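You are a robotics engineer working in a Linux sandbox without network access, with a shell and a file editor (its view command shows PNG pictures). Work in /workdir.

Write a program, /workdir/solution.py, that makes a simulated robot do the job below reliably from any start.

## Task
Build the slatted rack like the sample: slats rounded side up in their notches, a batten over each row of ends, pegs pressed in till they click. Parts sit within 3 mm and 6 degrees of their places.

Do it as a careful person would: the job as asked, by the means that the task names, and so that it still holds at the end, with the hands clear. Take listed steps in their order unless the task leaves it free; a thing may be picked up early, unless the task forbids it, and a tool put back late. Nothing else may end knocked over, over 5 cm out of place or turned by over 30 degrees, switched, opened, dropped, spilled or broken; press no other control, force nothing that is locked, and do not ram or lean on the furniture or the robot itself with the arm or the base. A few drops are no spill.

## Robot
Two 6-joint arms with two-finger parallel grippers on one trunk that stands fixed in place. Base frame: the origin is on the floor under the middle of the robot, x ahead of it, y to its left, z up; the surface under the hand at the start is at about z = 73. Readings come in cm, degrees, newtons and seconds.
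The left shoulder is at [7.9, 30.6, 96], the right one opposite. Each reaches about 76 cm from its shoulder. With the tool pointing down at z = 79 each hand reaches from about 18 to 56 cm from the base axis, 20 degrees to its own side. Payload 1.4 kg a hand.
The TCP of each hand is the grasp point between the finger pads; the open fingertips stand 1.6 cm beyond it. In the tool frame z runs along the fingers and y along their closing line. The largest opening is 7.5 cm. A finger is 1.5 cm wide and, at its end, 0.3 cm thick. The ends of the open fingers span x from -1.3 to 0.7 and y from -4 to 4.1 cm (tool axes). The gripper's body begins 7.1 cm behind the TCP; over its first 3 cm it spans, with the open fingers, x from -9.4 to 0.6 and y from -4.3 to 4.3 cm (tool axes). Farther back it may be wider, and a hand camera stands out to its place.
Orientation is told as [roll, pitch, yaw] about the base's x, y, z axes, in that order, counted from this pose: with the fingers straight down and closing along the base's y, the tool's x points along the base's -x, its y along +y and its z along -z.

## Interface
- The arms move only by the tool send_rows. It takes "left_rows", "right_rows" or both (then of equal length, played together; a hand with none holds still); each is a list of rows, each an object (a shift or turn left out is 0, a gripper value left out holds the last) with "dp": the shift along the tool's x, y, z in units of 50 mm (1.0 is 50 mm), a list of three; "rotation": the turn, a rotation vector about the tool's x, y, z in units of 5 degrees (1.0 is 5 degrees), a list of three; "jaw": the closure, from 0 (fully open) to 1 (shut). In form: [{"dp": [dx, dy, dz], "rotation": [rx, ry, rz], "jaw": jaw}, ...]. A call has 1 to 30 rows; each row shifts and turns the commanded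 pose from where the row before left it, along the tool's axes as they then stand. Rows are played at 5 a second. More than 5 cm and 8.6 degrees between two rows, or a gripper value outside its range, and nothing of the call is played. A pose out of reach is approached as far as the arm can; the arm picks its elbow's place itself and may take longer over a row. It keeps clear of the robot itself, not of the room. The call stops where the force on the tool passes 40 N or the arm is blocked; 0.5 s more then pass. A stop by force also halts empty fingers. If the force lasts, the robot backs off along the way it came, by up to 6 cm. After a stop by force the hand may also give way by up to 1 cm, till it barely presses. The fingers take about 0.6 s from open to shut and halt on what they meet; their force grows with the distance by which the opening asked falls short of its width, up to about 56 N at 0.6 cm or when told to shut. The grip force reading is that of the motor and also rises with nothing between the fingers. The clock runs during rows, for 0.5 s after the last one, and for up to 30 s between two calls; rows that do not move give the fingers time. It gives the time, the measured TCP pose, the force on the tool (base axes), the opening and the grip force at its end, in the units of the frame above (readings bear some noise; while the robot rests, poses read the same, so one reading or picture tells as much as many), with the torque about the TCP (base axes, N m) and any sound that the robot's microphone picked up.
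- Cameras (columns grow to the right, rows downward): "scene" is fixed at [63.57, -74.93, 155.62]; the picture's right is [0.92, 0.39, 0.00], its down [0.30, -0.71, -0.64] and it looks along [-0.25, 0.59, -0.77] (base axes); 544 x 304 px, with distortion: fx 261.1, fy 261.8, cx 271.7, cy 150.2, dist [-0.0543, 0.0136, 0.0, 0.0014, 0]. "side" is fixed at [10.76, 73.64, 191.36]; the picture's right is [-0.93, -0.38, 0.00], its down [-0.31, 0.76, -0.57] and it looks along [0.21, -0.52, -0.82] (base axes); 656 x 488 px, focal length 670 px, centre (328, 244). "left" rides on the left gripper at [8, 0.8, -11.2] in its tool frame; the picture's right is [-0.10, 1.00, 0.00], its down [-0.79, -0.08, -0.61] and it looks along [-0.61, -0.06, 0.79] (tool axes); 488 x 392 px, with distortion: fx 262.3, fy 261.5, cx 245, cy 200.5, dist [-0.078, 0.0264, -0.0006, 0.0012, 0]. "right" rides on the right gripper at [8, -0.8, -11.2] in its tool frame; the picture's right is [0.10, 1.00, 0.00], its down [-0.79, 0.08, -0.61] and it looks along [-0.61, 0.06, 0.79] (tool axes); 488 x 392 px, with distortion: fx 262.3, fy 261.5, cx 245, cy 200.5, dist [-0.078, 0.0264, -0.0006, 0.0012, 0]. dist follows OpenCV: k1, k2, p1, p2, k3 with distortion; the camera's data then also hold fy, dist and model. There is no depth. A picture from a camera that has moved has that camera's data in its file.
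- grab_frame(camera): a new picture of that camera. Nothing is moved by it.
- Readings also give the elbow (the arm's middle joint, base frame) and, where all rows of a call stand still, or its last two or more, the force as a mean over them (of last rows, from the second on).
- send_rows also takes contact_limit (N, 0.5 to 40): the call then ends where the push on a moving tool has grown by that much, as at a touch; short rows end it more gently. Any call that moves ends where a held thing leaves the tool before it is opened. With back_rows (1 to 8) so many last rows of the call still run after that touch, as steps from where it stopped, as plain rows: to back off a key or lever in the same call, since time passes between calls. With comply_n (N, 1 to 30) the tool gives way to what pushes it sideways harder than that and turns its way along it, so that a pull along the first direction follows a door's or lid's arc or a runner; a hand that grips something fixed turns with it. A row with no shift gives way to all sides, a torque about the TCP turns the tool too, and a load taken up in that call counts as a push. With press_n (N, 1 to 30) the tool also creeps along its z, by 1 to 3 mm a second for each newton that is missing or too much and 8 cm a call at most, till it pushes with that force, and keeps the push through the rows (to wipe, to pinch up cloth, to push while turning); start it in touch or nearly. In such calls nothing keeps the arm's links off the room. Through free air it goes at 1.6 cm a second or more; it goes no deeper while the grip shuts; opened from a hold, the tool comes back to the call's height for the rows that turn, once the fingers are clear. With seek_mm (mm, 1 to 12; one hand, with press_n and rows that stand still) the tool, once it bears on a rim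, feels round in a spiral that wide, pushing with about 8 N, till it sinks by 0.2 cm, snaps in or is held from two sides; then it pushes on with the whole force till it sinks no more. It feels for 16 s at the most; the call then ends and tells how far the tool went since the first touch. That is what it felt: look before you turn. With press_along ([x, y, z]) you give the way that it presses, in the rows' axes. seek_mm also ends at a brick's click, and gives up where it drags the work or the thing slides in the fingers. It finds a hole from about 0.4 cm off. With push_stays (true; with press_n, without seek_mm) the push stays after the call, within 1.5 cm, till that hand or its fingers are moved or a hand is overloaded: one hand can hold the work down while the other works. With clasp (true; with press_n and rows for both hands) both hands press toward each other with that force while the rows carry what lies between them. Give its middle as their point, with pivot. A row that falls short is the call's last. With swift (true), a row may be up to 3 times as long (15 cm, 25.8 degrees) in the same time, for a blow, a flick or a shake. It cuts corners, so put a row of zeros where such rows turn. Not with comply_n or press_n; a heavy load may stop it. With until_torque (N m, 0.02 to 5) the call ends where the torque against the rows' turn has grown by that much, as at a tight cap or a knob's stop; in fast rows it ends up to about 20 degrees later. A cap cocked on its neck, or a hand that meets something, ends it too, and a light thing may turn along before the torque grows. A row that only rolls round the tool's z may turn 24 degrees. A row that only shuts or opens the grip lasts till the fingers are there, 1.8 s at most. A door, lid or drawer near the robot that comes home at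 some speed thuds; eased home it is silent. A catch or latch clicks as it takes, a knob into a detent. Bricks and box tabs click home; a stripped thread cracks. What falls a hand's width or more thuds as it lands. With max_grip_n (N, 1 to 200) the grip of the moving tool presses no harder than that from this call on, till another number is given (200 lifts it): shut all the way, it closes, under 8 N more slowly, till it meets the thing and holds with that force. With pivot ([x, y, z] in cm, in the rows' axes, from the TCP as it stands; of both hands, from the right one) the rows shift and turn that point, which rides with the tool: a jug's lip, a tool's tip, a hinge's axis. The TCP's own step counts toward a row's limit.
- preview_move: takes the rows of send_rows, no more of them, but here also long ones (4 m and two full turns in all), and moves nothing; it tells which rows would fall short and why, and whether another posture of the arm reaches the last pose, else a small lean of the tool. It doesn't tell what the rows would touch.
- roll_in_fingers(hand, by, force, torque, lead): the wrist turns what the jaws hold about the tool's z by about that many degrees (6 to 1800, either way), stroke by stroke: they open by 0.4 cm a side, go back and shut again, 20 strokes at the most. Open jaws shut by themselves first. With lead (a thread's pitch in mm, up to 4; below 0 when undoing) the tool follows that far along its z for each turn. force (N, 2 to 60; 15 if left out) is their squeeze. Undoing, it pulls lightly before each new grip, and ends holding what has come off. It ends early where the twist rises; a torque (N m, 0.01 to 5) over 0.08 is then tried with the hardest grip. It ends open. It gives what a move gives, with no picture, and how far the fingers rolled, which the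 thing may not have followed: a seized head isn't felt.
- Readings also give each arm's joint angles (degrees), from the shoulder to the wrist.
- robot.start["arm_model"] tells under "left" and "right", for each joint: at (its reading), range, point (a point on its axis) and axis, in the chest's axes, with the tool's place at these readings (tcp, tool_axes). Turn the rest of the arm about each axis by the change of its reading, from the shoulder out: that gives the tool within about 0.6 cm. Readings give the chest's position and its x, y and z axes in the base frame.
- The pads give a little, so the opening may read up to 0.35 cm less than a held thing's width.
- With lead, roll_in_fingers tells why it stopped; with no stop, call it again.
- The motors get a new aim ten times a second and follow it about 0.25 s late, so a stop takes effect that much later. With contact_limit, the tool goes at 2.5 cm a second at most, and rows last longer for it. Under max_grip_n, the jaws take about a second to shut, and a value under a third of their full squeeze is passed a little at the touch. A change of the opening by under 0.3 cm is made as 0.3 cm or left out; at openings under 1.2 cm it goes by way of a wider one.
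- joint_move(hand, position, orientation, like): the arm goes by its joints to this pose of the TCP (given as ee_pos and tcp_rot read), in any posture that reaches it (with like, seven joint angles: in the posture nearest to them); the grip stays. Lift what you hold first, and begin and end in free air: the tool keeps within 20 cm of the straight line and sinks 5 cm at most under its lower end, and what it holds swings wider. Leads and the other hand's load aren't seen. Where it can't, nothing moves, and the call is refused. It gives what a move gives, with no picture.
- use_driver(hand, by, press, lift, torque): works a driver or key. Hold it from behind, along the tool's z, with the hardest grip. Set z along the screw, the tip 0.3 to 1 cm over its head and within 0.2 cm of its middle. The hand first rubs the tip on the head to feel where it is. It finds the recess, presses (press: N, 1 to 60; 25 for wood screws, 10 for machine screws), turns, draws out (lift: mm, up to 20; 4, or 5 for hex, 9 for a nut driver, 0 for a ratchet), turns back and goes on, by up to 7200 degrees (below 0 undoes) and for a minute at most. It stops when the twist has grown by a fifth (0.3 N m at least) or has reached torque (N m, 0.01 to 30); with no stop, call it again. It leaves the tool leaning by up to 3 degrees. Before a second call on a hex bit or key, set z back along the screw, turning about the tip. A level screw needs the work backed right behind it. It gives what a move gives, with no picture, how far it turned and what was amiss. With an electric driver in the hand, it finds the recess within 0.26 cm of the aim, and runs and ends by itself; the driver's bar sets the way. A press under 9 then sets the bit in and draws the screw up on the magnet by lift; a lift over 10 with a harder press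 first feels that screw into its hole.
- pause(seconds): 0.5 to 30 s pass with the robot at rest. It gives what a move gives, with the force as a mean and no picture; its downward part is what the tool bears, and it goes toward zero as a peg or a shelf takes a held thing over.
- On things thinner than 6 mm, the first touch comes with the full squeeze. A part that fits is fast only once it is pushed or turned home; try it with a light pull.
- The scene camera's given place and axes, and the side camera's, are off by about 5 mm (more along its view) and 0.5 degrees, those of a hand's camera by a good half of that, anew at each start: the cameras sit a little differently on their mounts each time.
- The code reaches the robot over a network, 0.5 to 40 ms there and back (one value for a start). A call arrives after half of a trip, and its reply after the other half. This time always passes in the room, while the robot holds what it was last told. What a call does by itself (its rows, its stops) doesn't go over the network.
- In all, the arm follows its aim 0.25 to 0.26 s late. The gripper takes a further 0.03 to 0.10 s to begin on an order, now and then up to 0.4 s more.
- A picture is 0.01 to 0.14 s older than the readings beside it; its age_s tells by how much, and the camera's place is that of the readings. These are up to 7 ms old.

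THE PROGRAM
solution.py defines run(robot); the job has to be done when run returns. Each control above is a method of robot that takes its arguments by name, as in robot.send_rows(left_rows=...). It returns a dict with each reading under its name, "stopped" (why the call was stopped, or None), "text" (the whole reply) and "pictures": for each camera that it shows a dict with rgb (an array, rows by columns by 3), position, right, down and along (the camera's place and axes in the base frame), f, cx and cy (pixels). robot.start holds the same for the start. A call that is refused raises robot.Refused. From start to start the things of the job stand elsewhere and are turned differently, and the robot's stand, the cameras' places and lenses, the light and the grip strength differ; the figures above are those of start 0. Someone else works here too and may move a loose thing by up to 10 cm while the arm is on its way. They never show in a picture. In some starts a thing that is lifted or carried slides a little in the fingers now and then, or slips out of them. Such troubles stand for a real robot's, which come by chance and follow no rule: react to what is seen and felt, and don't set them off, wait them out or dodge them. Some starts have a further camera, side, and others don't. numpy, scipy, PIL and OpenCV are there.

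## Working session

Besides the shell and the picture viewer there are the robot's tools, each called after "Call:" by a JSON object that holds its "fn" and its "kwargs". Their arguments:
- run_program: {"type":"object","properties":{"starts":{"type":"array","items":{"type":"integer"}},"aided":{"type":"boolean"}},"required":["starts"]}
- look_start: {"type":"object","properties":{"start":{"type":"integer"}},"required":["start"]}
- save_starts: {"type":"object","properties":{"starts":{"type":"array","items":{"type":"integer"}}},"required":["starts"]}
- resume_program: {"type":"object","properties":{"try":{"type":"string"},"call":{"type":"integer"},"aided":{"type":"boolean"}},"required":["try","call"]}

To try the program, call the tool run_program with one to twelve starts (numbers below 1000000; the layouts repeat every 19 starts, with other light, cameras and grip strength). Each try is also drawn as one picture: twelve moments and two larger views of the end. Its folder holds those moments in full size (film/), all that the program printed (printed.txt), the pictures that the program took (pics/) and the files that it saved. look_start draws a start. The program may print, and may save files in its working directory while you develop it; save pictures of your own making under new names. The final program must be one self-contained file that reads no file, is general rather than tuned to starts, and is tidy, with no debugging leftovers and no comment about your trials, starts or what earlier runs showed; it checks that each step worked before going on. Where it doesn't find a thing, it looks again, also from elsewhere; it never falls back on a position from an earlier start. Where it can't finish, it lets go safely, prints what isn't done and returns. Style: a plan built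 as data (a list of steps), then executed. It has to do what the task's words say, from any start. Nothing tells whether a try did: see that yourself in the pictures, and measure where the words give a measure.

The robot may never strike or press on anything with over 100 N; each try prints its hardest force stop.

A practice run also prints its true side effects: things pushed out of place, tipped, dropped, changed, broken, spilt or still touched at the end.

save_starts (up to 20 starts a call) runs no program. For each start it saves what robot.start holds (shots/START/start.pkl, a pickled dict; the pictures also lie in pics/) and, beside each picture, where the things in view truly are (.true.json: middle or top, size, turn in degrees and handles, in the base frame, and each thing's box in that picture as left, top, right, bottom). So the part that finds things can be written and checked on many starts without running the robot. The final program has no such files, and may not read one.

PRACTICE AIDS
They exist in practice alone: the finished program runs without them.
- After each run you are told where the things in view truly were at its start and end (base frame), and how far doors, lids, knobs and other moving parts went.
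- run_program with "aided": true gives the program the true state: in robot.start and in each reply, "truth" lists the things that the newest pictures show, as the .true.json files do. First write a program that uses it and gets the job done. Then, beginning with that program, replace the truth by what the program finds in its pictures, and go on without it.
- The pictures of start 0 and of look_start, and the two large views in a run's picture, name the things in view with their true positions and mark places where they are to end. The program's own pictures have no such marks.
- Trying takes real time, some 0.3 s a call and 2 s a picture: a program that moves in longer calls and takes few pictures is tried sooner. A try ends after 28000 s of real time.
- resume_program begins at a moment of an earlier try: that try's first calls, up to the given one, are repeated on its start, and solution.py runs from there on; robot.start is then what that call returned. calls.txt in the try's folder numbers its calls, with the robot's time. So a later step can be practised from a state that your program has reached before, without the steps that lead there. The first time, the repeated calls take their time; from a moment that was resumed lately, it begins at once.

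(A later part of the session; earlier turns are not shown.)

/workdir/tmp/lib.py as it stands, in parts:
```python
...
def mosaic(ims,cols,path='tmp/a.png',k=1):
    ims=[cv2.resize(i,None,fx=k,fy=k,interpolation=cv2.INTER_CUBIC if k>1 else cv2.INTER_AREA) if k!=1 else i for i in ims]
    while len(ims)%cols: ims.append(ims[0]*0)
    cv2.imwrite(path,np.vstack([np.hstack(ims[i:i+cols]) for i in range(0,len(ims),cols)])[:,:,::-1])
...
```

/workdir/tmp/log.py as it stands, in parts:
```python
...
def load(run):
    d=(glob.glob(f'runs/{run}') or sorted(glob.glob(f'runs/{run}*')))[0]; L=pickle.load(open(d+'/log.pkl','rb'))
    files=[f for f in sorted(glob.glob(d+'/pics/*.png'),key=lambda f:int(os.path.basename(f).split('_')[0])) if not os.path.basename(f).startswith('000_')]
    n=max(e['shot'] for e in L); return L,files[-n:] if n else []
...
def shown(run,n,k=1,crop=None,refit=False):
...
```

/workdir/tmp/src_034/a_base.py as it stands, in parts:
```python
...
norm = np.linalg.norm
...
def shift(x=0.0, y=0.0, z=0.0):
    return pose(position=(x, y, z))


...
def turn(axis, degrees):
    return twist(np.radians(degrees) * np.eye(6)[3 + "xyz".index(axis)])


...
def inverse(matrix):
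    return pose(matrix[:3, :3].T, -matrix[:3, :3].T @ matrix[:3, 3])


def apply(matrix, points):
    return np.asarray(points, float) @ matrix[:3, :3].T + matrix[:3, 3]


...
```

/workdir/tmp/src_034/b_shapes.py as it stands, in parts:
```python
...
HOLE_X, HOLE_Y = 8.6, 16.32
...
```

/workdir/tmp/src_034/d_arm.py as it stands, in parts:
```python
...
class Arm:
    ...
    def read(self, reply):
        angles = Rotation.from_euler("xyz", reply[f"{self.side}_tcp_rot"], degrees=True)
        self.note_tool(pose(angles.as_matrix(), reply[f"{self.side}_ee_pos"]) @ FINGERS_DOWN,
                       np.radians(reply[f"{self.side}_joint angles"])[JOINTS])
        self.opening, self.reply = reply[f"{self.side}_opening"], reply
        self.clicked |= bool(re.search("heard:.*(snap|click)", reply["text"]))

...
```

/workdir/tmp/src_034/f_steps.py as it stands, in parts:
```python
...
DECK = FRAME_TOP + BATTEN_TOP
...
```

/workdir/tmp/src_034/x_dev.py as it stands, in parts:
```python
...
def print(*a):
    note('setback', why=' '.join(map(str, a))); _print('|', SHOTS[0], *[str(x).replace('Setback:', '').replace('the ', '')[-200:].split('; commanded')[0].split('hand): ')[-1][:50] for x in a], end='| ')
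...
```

View /workdir/tmp/a.png

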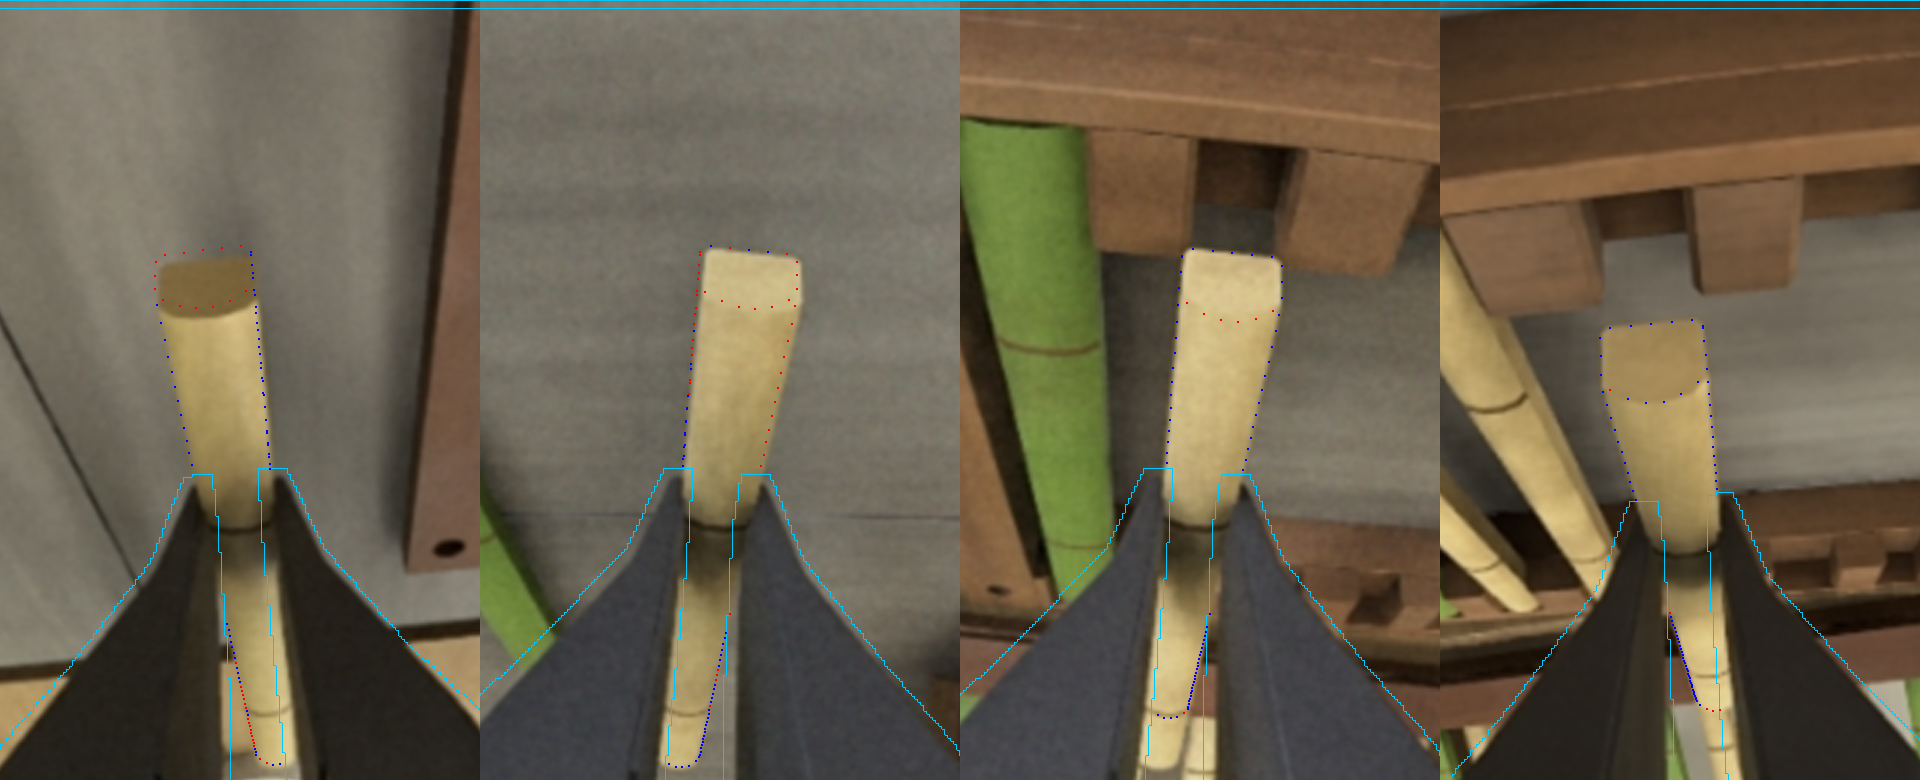

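```bash
cd /workdir; cat > tmp/t7.py <<'E'
exec(open('/workdir/tmp/log.py').read().split("if __name__")[0])
np.set_printoptions(precision=1,suppress=True,linewidth=200)
W={'green':2.0,'pale':1.3,'batten':2.4,'peg':1.8}
for run in sys.argv[1:]:
  for d in sorted(glob.glob(f'runs/{run}*')):
    L,files=load(d.split('/')[-1]); hold={}; n=0; out=[]
    for e in L:
        if e['tag']=='send' and e['truth']:
            side=e['side']; T=e['tool']
            c=[t for t in e['truth'] if any(k in t['name'] for k in W) and 'sample' not in t['name'] and 'frame' not in t['name']]
            h=hold.get(side)
            if h is None and e['rows']==3 and 1<e['opening']<2.6 and side+'o' in hold and hold[side+'o']>e['opening']+.5:
                t=min(c,key=lambda t:norm(np.cross(t['centre']-T[:3,3],T[:3,1]*0+(np.cos(np.radians(t['yaw']+90*('slat' in t['name']))),np.sin(np.radians(t['yaw']+90*('slat' in t['name']))),0)))+norm(t['centre']-T[:3,3])*.1)
                a=np.radians(t['yaw']+90*('slat' in t['name']))
                hold[side]=dict(name=t['name'],p=apply(inverse(T),t['centre']),ax=T[:3,:3].T@(np.cos(a),np.sin(a),0),o=e['opening'],seq=[],shot=e['shot'],t0=e['clock']); n+=1
            elif h:
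                if abs(e['opening']-h['o'])>.3:
                    s=np.array(h['seq'])
                    if len(s) and 'peg' not in h['name'] and (abs(s[:,0]).max()>2.6 or abs(s[:,1]).max()>.6): out.append((h['shot'],h['name'][:6],np.round(s[:,0]).astype(int).tolist()[:9],np.round(s[:,1],1).tolist()[:9],e['opening']))
                    hold[side]=None
                else:
                    t=min((t for t in c if t['name']==h['name']),key=lambda t:norm(t['centre']-apply(T,h['p'])),default=None)
                    if t and norm(t['centre']-apply(T,h['p']))<3:
                        h['seq'].append((t['tilt']-abs(np.degrees(np.arcsin((T[:3,:3]@h['ax'])[2]))),(apply(inverse(T),t['centre'])-h['p'])@h['ax']))
            hold[side+'o']=e['opening']
    print(d[-10:],n)
    for o in out: print('   ',*o)
E
python tmp/t7.py 034 033 032
```

```text
34_start13 12
    38 wide g [0, 1, 1, 1, 0] [0.1, 0.7, 0.6, 0.6, 0.7] 2.47
    80 narrow [0, 1, 1, 1, 0] [0.1, 0.9, 0.9, 1.0, 1.0] 1.77
34_start14 16
34_start15 25
    30 wide g [0, 0, 0, 0, 0, 0, -1, 1] [-0.0, -0.6, -0.7, -0.6, -0.7, -0.7, -0.7, -0.7] 2.46
    53 narrow [0, 1, 1, 1, -1, -1] [0.0, -0.6, -0.6, -0.6, -0.6, -0.6] 1.76
    90 narrow [1, 0, 0, 0, 1, 0, 0, 0, 0] [-0.0, -0.6, -0.8, -0.8, -0.7, -0.7, -0.7, -0.7, -0.7] 1.76
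    121 narrow [1, 1, 0, 0] [0.0, -1.4, -1.3, -1.3] 2.57
    152 narrow [89, 90, 90, 90] [0.1, 0.5, 0.4, 0.4] 2.5
    197 narrow [90, 90, 90, 90] [0.1, 0.2, 0.2, 0.2] 2.5
    222 narrow [90, 91, 91, 91] [0.1, 0.7, 0.7, 0.7] 2.5
    225 narrow [89, 88, 88, 88, 88, 88, 89] [0.1, -0.4, -0.4, -0.4, -0.3, -0.5, -0.4] 1.68
    264 dark b [1, 0, 1, 0, 1, 0, 0] [0.0, 0.6, 0.5, 0.6, 0.5, 0.5, 0.5] 3.71
34_start16 8
34_start17 12
34_start18 17
    132 wide g [-4, -3] [1.2, 1.1] 2.97
34_start19 14
    83 narrow [0, 0, 0, 0, -2, -5, -6, -8, -8] [-0.1, -0.1, 0.0, -0.1, -0.1, -0.1, -0.1, -0.0, -0.0] 1.79
    139 narrow [1, 0, -1, 0, -1, 2, 2, 4, 4] [-0.1, -0.3, -0.3, -0.3, -0.3, -0.3, -0.3, -0.3, -0.2] 2.58
    175 narrow [1, 0, -1, 0, 0, -2, -3, -3, 0] [0.1, 0.1, 0.1, 0.2, 0.1, 0.1, 0.1, 0.2, 0.2] 2.56
34_start20 12
34_start21 16
34_start22 10
    82 narrow [3, -3, -3, -3, -3, -2] [-0.1, -0.3, -0.2, -0.3, -0.3, -0.2] 1.74
34_start23 7
    20 wide g [1, 0, 0, 0, 0] [0.1, 0.6, 0.7, 0.7, 0.7] 2.48
    102 narrow [0, 0, 0, 0, 0, 0, 1, 0, 0] [-0.0, 0.5, 0.6, 0.5, 0.5, 0.5, 0.5, 0.5, 0.5] 1.78
    139 narrow [0, 0, 0, 1, 0, 0, 0, 0, -1] [0.1, 0.6, 0.7, 0.6, 0.6, 0.6, 0.7, 0.7, 0.7] 1.78
34_start24 16
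033_start1 2
032_start1 2
```

```bash
cd /workdir; sed -e "s/(apply(inverse(T),t\['centre'\])-h\['p'\])@h\['ax'\]))/(apply(inverse(T),t['centre'])-h['p'])@h['ax'],(apply(inverse(T),t['centre'])-h['p'])@np.cross(h['ax'],(0,1,0))*np.sign(h['ax'][0])))/" -e "s/np.round(s\[:,0\]).astype(int).tolist()\[:9\],np.round(s\[:,1\],1).tolist()\[:9\]/np.round(s[:4,1],1).tolist(),np.round(s[:4,2],1).tolist()/" -e "s/'peg' not in h\['name'\] and (abs(s\[:,0\]).max()>2.6 or abs(s\[:,1\]).max()>.6)/(abs(s[:3,1:]).max()>.45)/" tmp/t7.py > tmp/t8.py; python tmp/t8.py 034_start13 034_start15 034_start16 034_start19 034_start23 034_start14 034_start24 034_start21
```

```text
34_start13 12
    38 wide g [0.1, 0.7, 0.6, 0.6] [0.1, -0.1, -0.3, -0.2] 2.47
    73 narrow [-0.1, 0.4, 0.5, 0.3] [0.1, 0.1, 0.0, 0.1] 1.77
    80 narrow [0.1, 0.9, 0.9, 1.0] [0.0, -0.2, -0.2, -0.2] 1.77
34_start15 25
    30 wide g [-0.0, -0.6, -0.7, -0.6] [0.1, 0.0, -0.1, -0.0] 2.46
    53 narrow [0.0, -0.6, -0.6, -0.6] [0.1, 0.0, 0.0, 0.1] 1.76
    90 narrow [-0.0, -0.6, -0.8, -0.8] [0.1, 0.0, -0.0, -0.0] 1.76
    121 narrow [0.0, -1.4, -1.3, -1.3] [0.1, 0.2, 0.1, 0.1] 2.57
    152 narrow [0.1, 0.5, 0.4, 0.4] [0.3, 0.4, 0.2, 0.2] 2.5
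    222 narrow [0.1, 0.7, 0.7, 0.7] [0.2, 0.0, 0.0, -0.1] 2.5
    264 dark b [0.0, 0.6, 0.5, 0.6] [0.2, -0.2, -0.1, -0.1] 3.71
    297 wooden [-0.1, 1.2, 1.6, 1.3] [0.2, 0.1, 0.3, 0.3] 3.04
    308 wooden [-0.0, 0.1, 0.3, 0.2] [0.1, 0.3, 0.5, 0.4] 3.08
    311 wooden [0.0, -0.8, -1.1, -1.2] [0.1, 0.2, 0.3, 0.4] 2.92
    338 wooden [-0.0, -1.0, -0.4, 0.9] [0.1, 0.7, 0.8, 0.2] 3.04
34_start16 8
    88 narrow [-0.1, -0.5, -0.5, -0.4] [0.1, -0.0, 0.1, 0.0] 1.77
34_start19 14
    105 narrow [-0.1, 0.2, 0.3, 0.3] [0.2, -0.5, -0.5, -0.5] 1.77
    268 dark b [-0.1, -0.1, -0.2, -0.1] [0.1, -0.3, -0.5, -0.5] 3.7
34_start23 7
    20 wide g [0.1, 0.6, 0.7, 0.7] [0.2, -0.1, -0.1, -0.1] 2.48
    102 narrow [-0.0, 0.5, 0.6, 0.5] [0.1, 0.1, 0.1, 0.0] 1.78
    139 narrow [0.1, 0.6, 0.7, 0.6] [0.1, 0.3, 0.2, 0.2] 1.78
34_start14 16
    122 wooden [-0.1, -0.1, -0.7, -0.7] [0.2, -0.6, -0.4, -0.5] 3.03
34_start24 16
    132 wooden [-0.0, 0.5, 0.5, 0.5] [0.1, 0.1, -0.0, 0.0] 2.94
34_start21 16
    20 wide g [-0.1, 0.2, 0.2, 0.2] [0.1, 0.4, 0.5, 0.5] 2.48
    45 narrow [-0.1, 0.0, 0.1, 0.1] [0.1, 0.5, 0.5, 0.3] 1.77
    52 narrow [0.1, -0.3, -0.3, -0.3] [0.1, 0.6, 0.5, 0.5] 1.77
    59 wide g [-0.0, 0.4, 0.4, 0.4] [0.1, 0.5, 0.5, 0.5] 2.48
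    133 wooden [0.1, -1.0, -1.7] [0.3, 0.6, 0.7] 3.07
    163 wooden [-0.0, 2.1] [0.2, 0.4] 3.07
    166 wooden [-0.1, -1.1, -1.8, -2.0] [0.2, 0.7, 1.0, 1.0] 3.04
```

```bash
cd /workdir; cat > tmp/sh.py <<'E'
"""python tmp/sh.py RUN:N ... [k=1 cols=3]"""
exec(open('/workdir/tmp/log.py').read().split("if __name__")[0])
opt=dict(k=1,cols=3,crop=None,refit=False)
for a in sys.argv[1:]:
    if '=' in a: opt[a.split('=')[0]]=eval(a.split('=')[1])
ims=[]
for a in sys.argv[1:]:
    if ':' in a:
        run,ns=a.split(':')
        ims+=[shown(run,int(n),opt['k'],opt['crop'],opt['refit']) for n in ns.split(',')]
mosaic(ims,min(opt['cols'],len(ims)))
E
python tmp/sh.py 034_start13:162,201 034_start21:150 034_start22:123 034_start18:165 034_start23:117; for a in "13 160 162" "21 148 150" "22 121 123" "18 163 165"; do set -- $a; python tmp/log.py 034_start$1 list $2 $3 fit push place tip| cut -c1-130; done
```

```text
160 fit frame 0.30 d[-0.94 -0.07  0.42 -0.96  1.63 -1.39] at [55.67 -5.88 72.9 ]
161 fit frame 0.38 d[ 0.82 -0.18  0.15  0.08  0.41  1.73] at [56.49 -6.09 72.58]
161 fit batten 0.55 d[-0.24  0.12  0.01 -0.02 -0.01 -5.48] at [63.11 -6.55 75.54]
161 fit batten 0.55 d[-0.37  1.97  0.   -0.03 -0.01 -8.68] at [63.13 -6.55 75.53]
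161 fit batten 0.54 d[ -0.28   1.     0.    -0.03  -0.02 -12.13] at [63.12 -6.55 75.54]
161 fit batten 0.55 d[ -0.22   2.98  -0.    -0.03  -0.02 -12.11] at [63.14 -6.55 75.53]
161 fit batten 0.55 d[-0.52  2.94 -0.   -0.03 -0.01 -5.23] at [63.13 -6.55 75.53]
161 fit batten 0.55 d[-0.46  0.96  0.   -0.03 -0.01 -5.24] at [63.12 -6.55 75.54]
161 fit batten 0.53 d[ -0.25   0.03   0.01  -0.02  -0.02 -15.6 ] at [63.11 -6.56 75.54]
161 fit batten 0.34 d[ -0.16   3.23  -0.01  -0.01  -0.02 -12.29] at [63.9  -6.62 75.52]
161 fit batten 0.55 d[-0.72  3.89 -0.   -0.03 -0.   -1.78] at [63.14 -6.54 75.53]
161 fit batten 0.55 d[-0.49 -0.05  0.01 -0.02 -0.   -1.8 ] at [63.1  -6.55 75.54]
161 fit batten 0.21 d[-0.42 -2.71  0.01  0.   -0.01 -6.79] at [64.88 -6.39 75.53]
161 fit batten 0.22 d[  0.05   4.13  -0.01  -0.01  -0.03 -15.4 ] at [64.01 -6.62 75.52]
161 fit batten 0.19 d[ -1.13  -1.39   0.    -0.    -0.03 -13.41] at [69.22 -7.9  75.49]
161 fit batten 0.54 d[-0.45 -1.07  0.01 -0.02  0.01  1.64] at [63.1  -6.55 75.54]
161 fit batten 0.20 d[-1.27 -3.27  0.01  0.01 -0.   -2.92] at [64.63 -7.12 75.53]
161 fit batten 0.15 d[-0.51  1.07 -0.   -0.   -0.   -1.19] at [68.14 -6.51 75.5 ]
161 fit batten 0.28 d[ 0.23 -3.22  0.01  0.01 -0.01 -5.67] at [72.22 -7.34 75.48]
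161 fit batten 0.53 d[-0.37 -2.08  0.01 -0.02  0.01  5.08] at [63.08 -6.56 75.55]
161 fit frame 0.57 d[ 0.05  0.   -0.1  -0.43  0.07 -0.23] at [56.54 -6.09 72.48]
161 fit batten 0.55 d[ 0.03 -0.06  0.01 -0.02 -0.01 -0.32] at [63.26 -6.52 75.43]
161 fit batten 0.21 d[-0.06 -0.1   0.    0.   -0.01 -0.21] at [65.26 -6.27 75.41]
161 fit batten 0.29 d[-0.06 -0.19  0.01  0.   -0.01 -0.32] at [64.36 -6.28 75.43]
161 fit batten 0.21 d[-0.05 -0.    0.   -0.   -0.   -0.09] at [66.17 -6.25 75.4 ]
161 fit batten 0.18 d[-0.01 -0.07  0.    0.   -0.   -0.08] at [66.22 -6.28 75.41]
161 fit batten 0.23 d[-0.09 -0.06  0.    0.   -0.02 -0.49] at [64.22 -6.26 75.42]
161 fit batten 0.22 d[ 0.03 -0.04  0.    0.   -0.   -0.02] at [63.21 -6.27 75.43]
161 fit batten 0.20 d[-0.02 -0.05  0.    0.   -0.   -0.1 ] at [67.2  -6.14 75.39]
161 fit batten 0.09 d[-0.01  0.26 -0.02 -0.01  0.02  0.46] at [66.89 -6.35 75.38]
161 fit batten 0.29 d[-0.16 -0.19  0.01 -0.01 -0.06 -1.53] at [63.35 -6.24 75.44]
161 fit batten 0.19 d[-0.08 -0.12  0.01  0.   -0.01 -0.15] at [62.31 -6.5  75.44]
161 fit batten 0.20 d[-0.02 -0.02  0.    0.   -0.   -0.07] at [68.16 -6.01 75.38]
161 fit batten 0.13 d[ 0.04 -0.25  0.02 -0.   -0.02 -0.4 ] at [68.38 -6.55 75.4 ]
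161 fit batten 0.24 d[-0.19  0.01  0.    0.   -0.   -0.34] at [62.14 -6.08 75.43]
161 fit batten 0.06 d[ 0.02 -0.07  0.    0.   -0.   -0.1 ] at [61.27 -6.6  75.45]
161 fit batten 0.16 d[-0.04 -0.02  0.    0.   -0.   -0.06] at [69.14 -5.83 75.38]
161 fit batten 0.17 d[ 0.01 -0.02  0.    0.   -0.   -0.03] at [69.12 -6.77 75.38]
161 fit batten 0.11 d[ 0.04  0.05 -0.01 -0.   -0.    0.08] at [61.18 -5.61 75.43]
161 push side=right cost=1.53 yaw=0 lean=30 point=[3.69, -11.6, 3.55] way=[1.0, 0.0, 0.0] length=2.72
162 fit frame 0.24 d[-0.17  0.1  -0.02  0.8  -0.75  0.  ] at [56.37 -5.99 72.47]
148 fit frame 0.54 d[ 0.07 -0.03  0.02 -0.02  0.07 -0.02] at [50.2   0.57 73.78]
148 fit peg 0.55 d[-0.    0.   -0.    0.   -0.11  0.  ] at [58.26 17.05 82.09]
148 fit peg 0.44 d[-0.16  0.01  0.47  0.02 -0.05 -0.11] at [58.25 17.52 82.25]
148 tip at=[-0.04, -0.07, -0.16] F=[1.3, 0.3, 4.1]
148 tip at=[-0.43, -0.42, -1.15] F=[2.1, 0.4, 3.2]
148 tip at=[-0.22, -0.28, -1.46] F=[-3.7, -0.1, 1.4]
148 tip at=[-0.19, -0.2, -1.91] F=[4.7, 0.1, 4.2]
148 tip at=[-0.24, -0.11, -2.12] F=[3.6, -0.5, 6.4]
148 tip at=[-0.36, -0.07, -2.51] F=[1.6, -1.4, 8.3]
148 tip at=[-0.52, -0.03, -3.49] F=[-3.4, -0.7, 10.4]
148 tip at=[-0.38, -0.29, -2.91] F=[-4.7, 0.3, -0.6]
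149 fit frame 0.65 d[-0.16 -0.12  0.17 -0.09 -0.15  0.41] at [50.04  0.45 73.95]
149 fit peg 0.44 d[-0.   -0.05 -0.04  0.   -0.27 -0.03] at [58.42 16.89 78.71]
149 fit peg 0.44 d[-0.   -0.04  0.05  0.   -0.03  0.27] at [58.42 16.89 78.71]
149 fit peg 0.14 d[-0.37 -0.02  0.02 -0.   -0.13 -0.  ] at [58.38 16.91 79.68]
149 fit peg 0.11 d[-0.12  0.   -0.05 -0.   -0.03  0.02] at [58.31 16.93 80.03]
149 fit peg 0.15 d[ 0.06 -0.   -0.04  0.01 -0.02  0.  ] at [58.31 16.93 80.35]
149 place name=set_peg near right peg
150 fit frame 0.16 d[-0.53  0.44 -0.1  -0.18  2.16 -0.3 ] at [49.5   0.89 73.37]
121 fit frame 0.49 d[-0.05 -0.22 -0.21 -0.08 -0.05 -0.05] at [52.26 -4.61 73.  ]
122 fit frame 0.57 d[-0.   -0.05  0.18 -0.05  0.31 -0.03] at [52.25 -4.66 73.17]
122 fit batten 0.73 d[ 0.86  0.3   0.   -0.03 -0.   -3.3 ] at [58.07 -2.91 76.15]
122 fit frame 0.68 d[ 0.03  0.   -0.02 -0.13 -0.11 -0.07] at [52.28 -4.66 73.15]
122 fit batten 0.76 d[ 0.01  0.01  0.   -0.03 -0.   -0.11] at [58.09 -2.9  76.14]
122 push side=left cost=1.5 yaw=0 lean=30 point=[3.46, 11.6, 3.56] way=[1.0, 0.0, 0.0] length=2.98
123 fit frame 0.17 d[-0.3   0.05  0.1  -0.53 -0.96 -0.29] at [51.98 -4.61 73.25]
163 fit frame 0.87 d[ 0.   -0.07  0.19  0.14 -0.16 -0.06] at [51.65  0.89 73.37]
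163 fit peg 0.59 d[-0.02 -0.   -0.01  0.   -0.25 -0.  ] at [ 42.05 -14.29  81.41]
163 fit peg 0.51 d[-0.1  -0.01  0.22  0.04 -0.27 -0.05] at [ 42.02 -14.06  81.49]
164 fit frame 0.95 d[ 0.06  0.07 -0.01  0.04 -0.05  0.03] at [51.71  0.95 73.36]
164 fit peg 0.61 d[-0.   -0.   -0.    0.   -0.3  -0.01] at [ 41.99 -14.35  81.64]
164 tip at=[-0.22, -0.12, -0.73] F=[-0.3, 0.7, 2.0]
164 tip at=[0.0, -0.02, -1.15] F=[1.2, -1.8, 4.8]
164 tip at=[0.03, -0.07, -1.23] F=[1.6, -1.4, 6.8]
164 tip at=[0.06, -0.14, -1.34] F=[0.1, -0.7, 8.4]
164 tip at=[0.08, -0.19, -1.42] F=[-1.4, 2.3, 9.1]
164 tip at=[0.05, -0.17, -1.54] F=[-2.9, 3.2, 12.4]
164 tip at=[-0.04, 0.02, -1.62] F=[-2.0, 0.0, 15.3]
164 tip at=[-0.16, 0.28, -1.16] F=[0.6, -1.3, 0.8]
164 tip at=[0.11, -0.03, -1.19] F=[1.2, -0.9, 4.4]
164 tip at=[0.16, -0.09, -1.27] F=[1.5, -0.2, 5.7]
164 tip at=[0.23, -0.11, -1.37] F=[-0.9, 1.9, 7.7]
164 tip at=[0.23, -0.18, -1.48] F=[-1.2, 1.4, 9.3]
164 tip at=[0.2, -0.19, -1.53] F=[-2.5, 1.3, 13.6]
164 tip at=[0.17, -0.15, -1.64] F=[-2.9, 0.8, 15.3]
164 tip at=[0.1, 0.11, -1.14] F=[-2.3, 1.4, 0.0]
164 tip at=[-0.26, 0.03, -1.25] F=[-0.3, -0.1, 4.5]
164 tip at=[-0.22, -0.03, -1.29] F=[0.3, -0.9, 6.0]
164 tip at=[-0.18, -0.05, -1.38] F=[1.8, -2.5, 8.5]
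164 tip at=[-0.2, -0.07, -1.48] F=[0.0, 0.2, 10.0]
164 tip at=[-0.2, -0.08, -1.58] F=[-2.1, 2.4, 12.6]
164 tip at=[-0.2, -0.08, -1.66] F=[-3.3, 2.9, 16.1]
164 tip at=[-0.22, -0.07, -1.72] F=[-2.4, 3.8, 19.8]
164 tip at=[-0.35, 0.25, -1.18] F=[-0.6, 1.1, 0.3]
164 tip at=[0.21, -0.21, -1.29] F=[-1.2, 0.7, 3.3]
164 tip at=[0.23, -0.22, -1.33] F=[1.3, -0.2, 6.4]
164 tip at=[0.26, -0.26, -1.42] F=[1.9, -0.6, 6.5]
164 tip at=[0.3, -0.32, -1.54] F=[-1.6, 2.2, 10.5]
164 tip at=[0.24, -0.33, -1.57] F=[-0.4, 1.2, 15.9]
164 tip at=[0.23, -0.36, -1.65] F=[-2.3, 2.1, 17.1]
164 tip at=[0.27, -0.36, -1.74] F=[-2.2, 1.6, 20.1]
164 tip at=[0.31, -0.33, -1.86] F=[-4.1, 4.8, 20.5]
164 tip at=[0.08, 0.02, -1.22] F=[0.1, 0.4, -0.7]
164 tip at=[-0.05, 0.18, -1.28] F=[2.2, -0.9, 3.9]
164 tip at=[-0.03, 0.13, -1.37] F=[2.0, -1.5, 5.0]
164 tip at=[0.01, 0.11, -1.44] F=[0.7, 0.5, 6.4]
164 tip at=[0.01, 0.07, -1.56] F=[0.1, 0.6, 8.3]
164 tip at=[0.03, 0.04, -1.62] F=[-1.0, 2.7, 14.6]
164 tip at=[0.03, 0.03, -1.68] F=[-2.4, 2.3, 15.9]
164 tip at=[0.03, 0.0, -1.76] F=[-2.7, 3.7, 19.1]
164 tip at=[0.05, -0.01, -1.87] F=[-3.9, 4.2, 21.0]
164 tip at=[-0.06, 0.37, -1.08] F=[1.0, -0.4, -0.7]
164 tip at=[0.11, -0.28, -1.23] F=[1.6, -0.9, 1.9]
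164 tip at=[0.17, -0.33, -1.37] F=[-0.4, -0.1, 4.7]
164 tip at=[0.16, -0.38, -1.42] F=[0.7, -1.5, 8.5]
164 tip at=[0.17, -0.43, -1.52] F=[0.6, -0.4, 10.9]
164 tip at=[0.19, -0.43, -1.58] F=[-0.5, 0.8, 13.1]
164 tip at=[0.17, -0.45, -1.7] F=[-1.3, 2.3, 15.6]
164 tip at=[0.2, -0.45, -1.77] F=[-2.6, 3.5, 19.3]
164 tip at=[0.17, -0.46, -1.84] F=[-3.7, 2.3, 21.2]
164 tip at=[0.23, -0.46, -2.02] F=[-2.6, 2.9, 23.4]
164 tip at=[-0.03, -0.0, -1.26] F=[-1.5, 1.1, -1.2]
164 tip at=[0.3, 0.11, -1.33] F=[1.5, -1.0, 2.0]
164 tip at=[0.32, 0.04, -1.42] F=[0.5, 1.2, 3.9]
164 tip at=[0.39, 0.03, -1.51] F=[-0.6, 0.7, 6.8]
164 tip at=[0.39, 0.01, -1.57] F=[0.8, 0.3, 10.8]
164 tip at=[0.37, -0.02, -1.65] F=[-0.6, 0.1, 13.5]
164 tip at=[0.37, -0.06, -1.76] F=[-2.7, 2.2, 14.3]
164 tip at=[0.38, -0.09, -1.84] F=[-1.9, 2.3, 17.8]
164 tip at=[0.39, -0.05, -1.91] F=[-4.1, 3.1, 20.8]
164 tip at=[0.39, -0.03, -2.04] F=[-3.3, 3.6, 23.4]
164 tip at=[0.47, -0.01, -2.35] F=[-4.2, 3.1, 24.2]
164 tip at=[0.08, 0.5, -1.54] F=[0.6, -0.1, 0.7]
165 fit frame 0.73 d[-0.02  0.06  0.18  0.06 -0.16  0.16] at [51.7   1.02 73.28]
165 fit batten 0.34 d[-0.6   0.64  0.   -0.01  0.    0.33] at [42.53  1.28 76.28]
165 fit batten 0.33 d[-0.48  0.55  0.   -0.01  0.    0.02] at [42.54  1.28 76.26]
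165 fit batten 0.32 d[ 1.15 -0.52  0.   -0.   -0.   -3.43] at [42.67  2.9  76.26]
165 fit batten 0.33 d[-0.42  1.57  0.   -0.01  0.   -3.47] at [42.54  1.28 76.26]
165 fit batten 0.18 d[-0.57  1.37  0.   -0.    0.    0.45] at [42.68  1.24 76.26]
165 fit batten 0.33 d[-0.48 -0.48  0.   -0.01  0.    3.51] at [42.54  1.28 76.26]
165 fit batten 0.18 d[ 1.1  -1.29 -0.    0.   -0.01 -5.64] at [42.37  2.9  76.26]
165 fit batten 0.17 d[-0.05  0.33 -0.   -0.    0.    3.42] at [44.79  1.61 76.26]
165 fit batten 0.10 d[-0.31  0.61  0.   -0.    0.   -1.66] at [44.44  1.25 76.26]
165 fit batten 0.36 d[-0.41 -1.5   0.   -0.01  0.    6.99] at [42.54  1.29 76.26]
165 fit batten 0.12 d[ 1.11 -1.19 -0.   -0.   -0.01 -4.41] at [41.2   2.9  76.25]
165 fit batten 0.15 d[-0.37  0.41 -0.    0.   -0.    0.39] at [45.74  1.33 76.26]
165 fit batten 0.13 d[ 1.01  0.35 -0.    0.   -0.   -0.8 ] at [45.99  2.27 76.26]
165 fit batten 0.21 d[-0.35 -2.18  0.    0.    0.    8.89] at [42.19  1.32 76.26]
165 fit batten 0.11 d[ 1.1  -1.43 -0.    0.   -0.01 -5.29] at [40.38  2.87 76.25]
165 fit batten 0.16 d[-0.33  1.05 -0.   -0.   -0.   -1.7 ] at [46.12  1.38 76.26]
165 fit batten 0.11 d[ 0.53  0.81 -0.    0.   -0.   -0.09] at [46.42  1.67 76.26]
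165 fit batten 0.08 d[-0.32 -2.37  0.    0.    0.    9.06] at [41.37  1.46 76.25]
```

View /workdir/tmp/a.png

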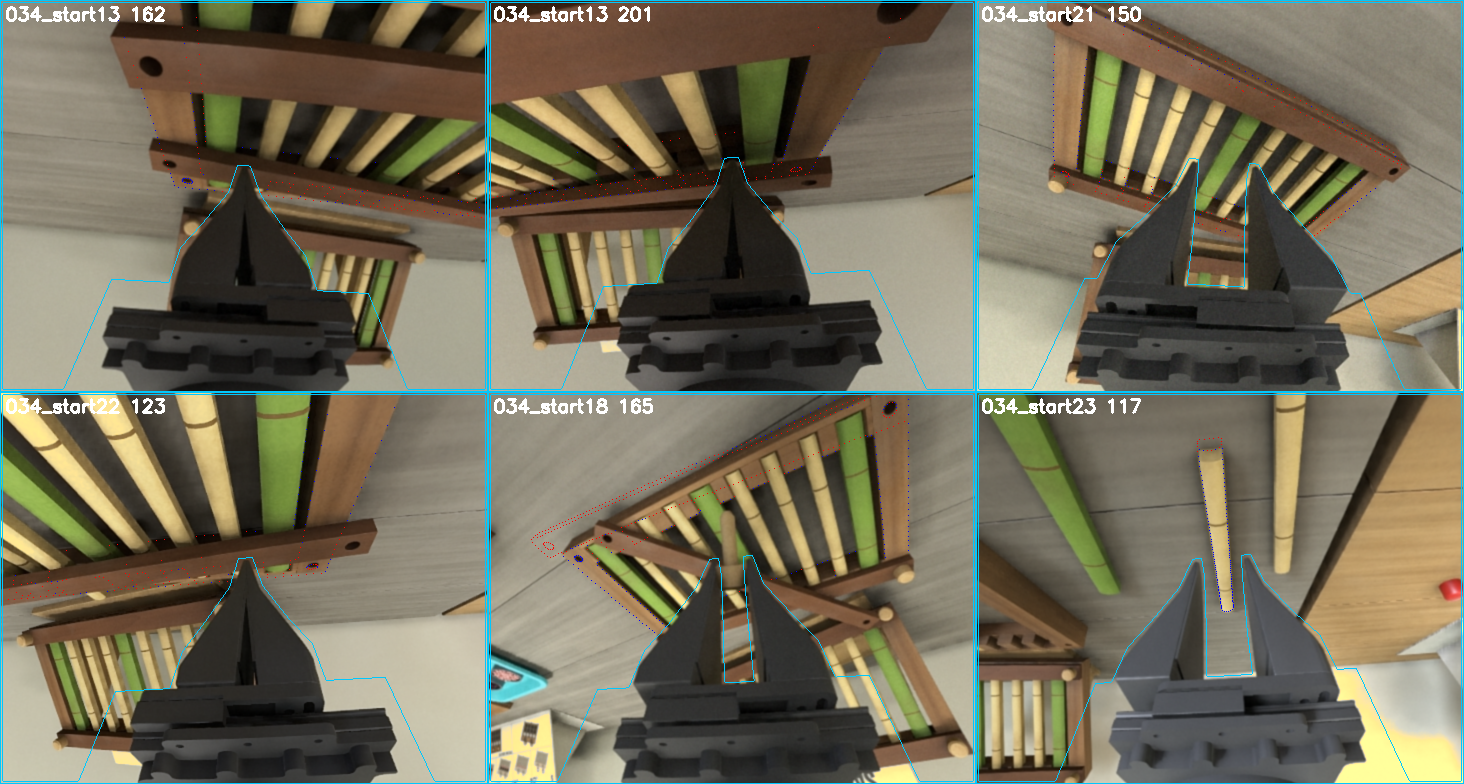

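```bash
cd /workdir; cat > tmp/t9.py <<'E'
exec(open('/workdir/tmp/log.py').read().split("if __name__")[0])
np.set_printoptions(precision=2,suppress=True,linewidth=200)
for run in sys.argv[1:]:
  for d in sorted(glob.glob(f'runs/{run}*')):
    L,files=load(d.split('/')[-1]); name=''
    for e in L:
        if e['tag']=='place': name=e['name']; tips=[]; st=None
        if not name.startswith('set_peg'): continue
        if e['tag']=='look' and e['truth']: truth=e['truth']
        if e['tag']=='fetch': f=e
        if e['tag']=='seat': seat=e
        if e['tag']=='steer':
            fr=[t for t in truth if 'frame' in t['name']][0]; F=shift(*fr['centre'][:2],73)@turn('z',(fr['yaw']+180)%180-90)
            p=max((t for t in truth if 'peg' in t['name']),key=lambda t:t['centre'][2]); c=apply(inverse(F),p['centre'])
            st=(c[:2]-np.sign(c[:2])*(HOLE_X,HOLE_Y),c[2]-DECK-2.1-.6-e['miss'][0,2],p['tilt'],e['miss'][0,:2])
        if e['tag']=='tip': tips.append(e['at'])
        if e['tag'] in('home','setback') and st: print(d[-2:],e['shot'],name[8:-4],f['side'][0],f['yaw'],f['lean'],'yaw %d q2 %d'%(seat['yaw'],seat['q'][2]),'true xy',st[0],'dz %.2f'%st[1],'tilt',st[2],'| n',len(tips),e.get('clicked'),e.get('tool',e.get('why','')[9:30])); st=None
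E
python tmp/t9.py 034 033
```

```text
14 125 far right r 180 -39 yaw -30 q2 57 true xy [-0.31  0.06] dz -0.04 tilt 2 | n 9 True [ 0.21 -0.07  0.03]
14 136 far left l 180 -39 yaw -75 q2 46 true xy [-0.38  0.03] dz 0.01 tilt 2 | n 17 True [ 0.01  0.06 -0.13]
14 146 near right l 180 -39 yaw 14 q2 43 true xy [-0.02  0.07] dz -0.12 tilt 1 | n 7 True [-0.04  0.09  0.11]
14 156 near left l 180 -39 yaw -1 q2 133 true xy [ 0.02 -0.07] dz -0.24 tilt 1 | n 8 False [0.54 0.21 0.95]
15 304 far right r 180 -39 yaw -32 q2 48 true xy [-0.23 -0.06] dz -0.03 tilt 1 | n 7 True [-0.14 -0.15  0.14]
15 315 far left l 180 -39 yaw -32 q2 47 true xy [ 0.07 -0.24] dz -0.02 tilt 2 | n 10 None stopped in row 3 (lef
15 342 near right r 0 30 yaw 132 q2 109 true xy [ 0.05 -0.15] dz -0.21 tilt 2 | n 17 True [-0.09  0.11  0.31]
15 390 near left r 180 -30 yaw 88 q2 55 true xy [0.13 0.16] dz -0.18 tilt 1 | n 10 True [-0.15  0.21  0.3 ]
17 103 far right r 180 -30 yaw -47 q2 64 true xy [ 0.18 -0.18] dz -0.03 tilt 14 | n 77 False [0.79 0.12 0.85]
18 125 far right r 180 -39 yaw -49 q2 55 true xy [-0.15  0.09] dz -0.03 tilt 2 | n 9 True [-0.16 -0.   -0.03]
18 136 far left l 180 -39 yaw 39 q2 53 true xy [-0.2   0.07] dz -0.07 tilt 1 | n 21 None stopped in row 3 (lef
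18 153 far left l 180 -30 yaw -65 q2 65 true xy [0.09 0.2 ] dz 0.10 tilt 2 | n 8 True [-0.03 -0.07  0.03]
18 165 near right l 180 -39 yaw -80 q2 74 true xy [0.27 0.23] dz 0.03 tilt 3 | n 62 None the near batten is no
20 130 far right r 180 -39 yaw -35 q2 55 true xy [3.14 0.26] dz 0.00 tilt 2 | n 15 None stopped in row 1 (rig
21 129 far right r 180 -39 yaw 76 q2 62 true xy [-0.3  -0.08] dz -0.02 tilt 1 | n 8 True [-0.04 -0.02 -0.09]
21 148 far left l 180 -30 yaw -89 q2 48 true xy [-0.4   0.18] dz 0.16 tilt 4 | n 14 True [ 0.1   0.38 -0.29]
21 169 near right r 180 -30 yaw 1 q2 143 true xy [ 0.   -0.08] dz -0.05 tilt 1 | n 8 False [ 0.72 -0.17  0.64]
24 140 far right r 0 30 yaw -104 q2 34 true xy [-0.28  0.07] dz -0.08 tilt 1 | n 8 None stopped in row 3 (rig
24 170 far left l 180 -39 yaw -59 q2 45 true xy [-0.51 -0.06] dz -0.11 tilt 1 | n 7 True [-0.02 -0.17 -0.02]
24 177 near right r 0 30 yaw -74 q2 68 true xy [ 0.01 -0.13] dz -0.01 tilt 1 | n 7 True [ 0.01 -0.09 -0.01]
24 188 near left r 180 -30 yaw 92 q2 60 true xy [-0.32 -0.16] dz -0.01 tilt 1 | n 9 True [-0.03  0.05  0.09]Traceback (most recent call last):
  File "/workdir/tmp/t9.py", line 17, in <module>
    if e['tag'] in('home','setback') and st: print(d[-2:],e['shot'],name[8:-4],f['side'][0],f['yaw'],f['lean'],'yaw %d q2 %d'%(seat['yaw'],seat['q'][2]),'true xy',st[0],'dz %.2f'%st[1],'tilt',st[2],'| n',len(tips),e.get('clicked'),e.get('tool',e.get('why','')[9:30])); st=None
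                                                                                            ~^^^^^^^
KeyError: 'yaw'
```

```bash
cd /workdir; cat > tmp/t10.py <<'E'
exec(open('/workdir/tmp/log.py').read().split("if __name__")[0])
np.set_printoptions(precision=2,suppress=True,linewidth=200)
def go(run,shot,every=1,lim=40):
    L,files=load(run); k=0; n=0
    for e in L:
        if e['shot']!=shot: continue
        if e['tag'] in('send','look') and e['truth']: truth=e['truth']
        if e['tag']=='tip':
            k+=1
            if k%every==1%every and n<lim:
                n+=1
                fr=[t for t in truth if 'frame' in t['name']][0]; F=shift(*fr['centre'][:2],73)@turn('z',(fr['yaw']+180)%180-90)
                p=[t for t in truth if 'peg' in t['name']]; p=min(p,key=lambda t:norm(t['centre']-T[:3,3])); c=apply(inverse(F),p['centre'])
                b=min((t for t in truth if 'batten' in t['name']),key=lambda t:norm(t['centre']-T[:3,3]))
                print(k,'est',e['at'],'Fz',e['F'][2],'true',c[:2]-np.sign(c[:2])*(HOLE_X,HOLE_Y),'depth %.1f'%(DECK+2.1-c[2]),'tilt',p['tilt'],'frame',fr['centre'][:2],fr['yaw'],'batten',b['centre'],b['yaw'])
        if e['tag']=='send': T=e['tool']
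go(sys.argv[1],int(sys.argv[2]),*map(int,sys.argv[3:]))
E
python tmp/t10.py 034_start18 164 4; python tmp/t10.py 034_start14 155 1
```

```text
1 est [-0.22 -0.12 -0.73] Fz 2.0 true [0.36 0.34] depth 0.7 tilt 2 frame [52.1, 0.9] -95.0 batten [43.8, 1.9, 76.6] -95.0
5 est [ 0.08 -0.19 -1.42] Fz 9.1 true [0.07 0.22] depth 1.1 tilt 2 frame [52.1, 0.9] -95.0 batten [43.7, 1.9, 76.6] -95.0
9 est [ 0.11 -0.03 -1.19] Fz 4.4 true [-0.04  0.31] depth 1.1 tilt 8 frame [52.1, 0.9] -95.0 batten [43.7, 2.1, 76.6] -95.0
13 est [ 0.2  -0.19 -1.53] Fz 13.6 true [-0.04  0.31] depth 1.1 tilt 8 frame [52.1, 0.9] -95.0 batten [43.7, 2.1, 76.6] -95.0
17 est [-0.22 -0.03 -1.29] Fz 6.0 true [0.27 0.23] depth 1.1 tilt 10 frame [52.1, 0.9] -95.0 batten [43.8, 2.1, 76.6] -95.0
21 est [-0.2  -0.08 -1.66] Fz 16.1 true [0.27 0.23] depth 1.1 tilt 11 frame [52.1, 0.9] -95.0 batten [43.8, 2.1, 76.6] -95.0
25 est [ 0.23 -0.22 -1.33] Fz 6.4 true [-0.16  0.6 ] depth 1.1 tilt 11 frame [52.1, 0.9] -95.0 batten [45.5, 2.2, 76.6] -102.0
29 est [ 0.23 -0.36 -1.65] Fz 17.1 true [-0.16  0.6 ] depth 1.1 tilt 12 frame [52.1, 0.9] -95.0 batten [45.5, 2.1, 76.6] -103.0
33 est [-0.05  0.18 -1.28] Fz 3.9 true [0.07 0.22] depth 1.1 tilt 15 frame [52.1, 0.9] -95.0 batten [47.6, 1.3, 76.6] -110.0
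37 est [ 0.03  0.04 -1.62] Fz 14.6 true [0.07 0.22] depth 1.1 tilt 14 frame [52.1, 0.9] -95.0 batten [47.8, 1.3, 76.7] -110.0
41 est [-0.06  0.37 -1.08] Fz -0.7 true [0.07 0.22] depth 1.0 tilt 15 frame [52.1, 0.9] -95.0 batten [47.9, 1.2, 76.9] -111.0
45 est [ 0.17 -0.43 -1.52] Fz 10.9 true [-0.07  0.7 ] depth 1.1 tilt 15 frame [52.1, 0.9] -95.0 batten [47.9, 1.7, 76.6] -111.0
49 est [ 0.17 -0.46 -1.84] Fz 21.2 true [-0.07  0.7 ] depth 1.1 tilt 15 frame [52.1, 0.9] -95.0 batten [47.9, 1.6, 76.9] -111.0
53 est [ 0.32  0.04 -1.42] Fz 3.9 true [-0.34  0.38] depth 1.1 tilt 18 frame [52.1, 0.9] -95.0 batten [47.8, 1.4, 77.5] -112.0
57 est [ 0.37 -0.06 -1.76] Fz 14.3 true [-0.25  0.39] depth 1.1 tilt 17 frame [52.1, 0.9] -95.0 batten [47.9, 1.3, 77.6] -112.0
61 est [ 0.47 -0.01 -2.35] Fz 24.2 true [-0.25  0.39] depth 1.1 tilt 20 frame [52.1, 0.8] -95.0 batten [48.2, 1.1, 78.4] -113.0
```

```bash
cd /workdir; cat > tmp/t11.py <<'E'
exec(open('/workdir/tmp/log.py').read().split("if __name__")[0])
np.set_printoptions(precision=1,suppress=True,linewidth=200)
for run in sys.argv[1:]:
  for d in sorted(glob.glob(f'runs/{run}*')):
    L,files=load(d.split('/')[-1]); seq=[]; tries=0
    def flush():
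        global seq,tries
        if len(seq)>3 and tries<3: a=np.array(seq); print(d[-2:],shot,'est',np.round(a[:6,0],2).tolist(),'true',a[:8,1],'xy',a[0,2:4].round(2).tolist(),'tilt',int(a[0,4]),int(a[-1,4])); tries+=1
        seq=[]
    for e in L:
        if e['tag'] in('send','look') and e['truth']: truth=e['truth']
        if e['tag']=='send': T=e['tool']
        if e['tag']=='reach' or e['tag']=='look': flush()
        if e['tag']=='place': tries=0
        if e['tag']=='tip':
            shot=e['shot']; fr=[t for t in truth if 'frame' in t['name']][0]; F=shift(*fr['centre'][:2],73)@turn('z',(fr['yaw']+180)%180-90)
            p=[t for t in truth if 'peg' in t['name']]; p=min(p,key=lambda t:norm(t['centre']-T[:3,3])); c=apply(inverse(F),p['centre'])
            seq.append((-e['at'][2],DECK+2.1-c[2],*(c[:2]-np.sign(c[:2])*(HOLE_X,HOLE_Y)),p['tilt']))
E
python tmp/t11.py 034
```

```text
14 125 est [1.23, 1.36, 1.71, 1.95, 2.05, 2.53] true [1.3 1.4 1.7 1.8 1.9 2.3 2.8 2.8] xy [-0.12, 0.07] tilt 1 1
14 136 est [1.08, 1.16, 1.21, 1.32, 1.37, 1.46] true [1.1 1.1 1.1 1.1 1.1 1.1 1. ] xy [-0.28, 0.03] tilt 2 1
14 136 est [1.13, 1.28, 1.61, 2.02, 2.14, 2.27] true [1.  1.1 1.5 1.8 1.8 1.9 2.  2.9] xy [0.02, 0.03] tilt 1 1
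14 146 est [1.0, 1.31, 1.79, 2.03, 3.05, 2.74] true [1.  1.3 1.7 1.9 2.8 2.8] xy [0.08, 0.07] tilt 2 2
14 156 est [1.15, 1.24, 1.45, 1.62, 1.73, 1.85] true [1.4 1.4 1.6 1.8 1.9 2.  2.  2. ] xy [0.01, 0.03] tilt 2 1
15 304 est [1.23, 1.55, 1.86, 2.32, 3.06, 2.77] true [1.2 1.5 1.7 2.1 2.8 2.8] xy [0.07, -0.05] tilt 4 3
15 315 est [1.04, 1.26, 1.41, 2.12, 2.34, 2.45] true [1.  1.1 1.1 1.8 1.8 1.9 1.9] xy [0.06, -0.04] tilt 1 1
15 342 est [0.88, 0.97, 1.03, 1.09, 1.18, 1.22] true [1.1 1.1 1.1 1.1 1.1 1.1 1.1] xy [0.05, -0.15] tilt 2 2
15 342 est [0.8, 0.89, 1.05, 1.74, 1.88, 2.02] true [1.  1.  1.1 1.8 1.8 1.9 1.9 2.8] xy [-0.06, 0.04] tilt 1 2
15 390 est [1.18, 1.36, 1.86, 2.12, 2.62, 3.11] true [1.2 1.3 1.7 1.9 2.3 2.8 2.8] xy [0.04, -0.05] tilt 2 3
17 100 est [1.19, 1.29, 1.4, 1.53, 1.61, 1.75] true [1.3 1.3 1.3 1.3 1.3 1.3 1.3] xy [0.38, -0.18] tilt 14 13
17 100 est [1.11, 1.22, 1.29, 1.41, 1.53, 1.65] true [1.1 1.2 1.2 1.2 1.2 1.2 1.2] xy [0.48, -0.07] tilt 14 15
17 100 est [1.1, 1.14, 1.28, 1.41, 1.5, 1.62] true [1.1 1.1 1.1 1.1 1.1 1.1 1.1 1.1] xy [0.48, -0.07] tilt 16 16
18 125 est [1.15, 1.3, 1.95, 2.17, 2.38, 2.52] true [1.  1.1 1.7 1.8 1.9 2.  2.9 2.9] xy [0.05, 0.01] tilt 0 1
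18 136 est [0.06, 0.16, 0.22, 0.43, 0.52, 0.59] true [-0. -0. -0. -0. -0. -0. -0.] xy [0.62, -0.05] tilt 1 1
18 136 est [0.16, 0.24, 0.36, 0.51, 0.55, 0.78] true [-0. -0. -0. -0. -0. -0. -0.] xy [0.72, -0.05] tilt 1 2
18 136 est [0.2, 0.32, 0.38, 0.51, 0.63, 0.9] true [-0. -0. -0. -0. -0. -0.] xy [0.81, 0.06] tilt 1 1
18 153 est [1.39, 1.87, 2.13, 2.3, 2.7, 3.31] true [1.3 1.7 1.8 1.9 2.2 2.8 2.8] xy [-0.09, -0.02] tilt 2 2
18 164 est [1.15, 1.23, 1.34, 1.42, 1.54, 1.62] true [1.1 1.1 1.1 1.1 1.1 1.1 1.1] xy [0.07, 0.22] tilt 3 6
18 164 est [1.19, 1.27, 1.37, 1.48, 1.53, 1.64] true [1.1 1.1 1.1 1.1 1.1 1.1 1. ] xy [-0.04, 0.31] tilt 8 9
18 164 est [1.25, 1.29, 1.38, 1.48, 1.58, 1.66] true [1.1 1.1 1.1 1.1 1.1 1.1 1.1 1.1] xy [0.27, 0.23] tilt 10 11
20 130 est [1.18, 1.32, 1.64, 2.16, 2.29, 2.49] true [1.1 1.1 1.4 1.8 1.8 1.9] xy [0.25, 0.06] tilt 3 2
21 129 est [1.29, 1.58, 1.99, 2.3, 2.53, 3.52] true [1.1 1.4 1.7 1.8 1.9 2.9 2.9] xy [-0.1, 0.02] tilt 1 1
21 148 est [1.46, 1.91, 2.12, 2.51, 3.49, 2.91] true [1.3 1.7 1.7 1.9 2.8 2.8] xy [0.0, -0.02] tilt 3 3
21 169 est [1.19, 1.27, 1.45, 1.8, 2.06, 2.16] true [1.2 1.2 1.3 1.7 1.9 1.9 1.9 1.9] xy [0.0, -0.08] tilt 2 2
24 140 est [1.11, 1.74, 2.0, 2.29] true [1.  1.6 1.7 1.9] xy [0.02, -0.03] tilt 3 2
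24 170 est [1.32, 1.73, 1.93, 2.17, 3.17, 2.83] true [1.3 1.7 1.8 1.9 2.8 2.8] xy [-0.12, -0.07] tilt 1 1
24 177 est [1.03, 1.32, 1.86, 2.11, 3.13, 2.81] true [1.  1.3 1.7 1.9 2.9 2.9] xy [0.11, -0.03] tilt 1 1
24 188 est [1.0, 1.24, 1.35, 2.06, 2.27, 3.08] true [1.  1.1 1.1 1.8 1.9 2.7 2.8 2.8] xy [-0.12, -0.17] tilt 1 2
```

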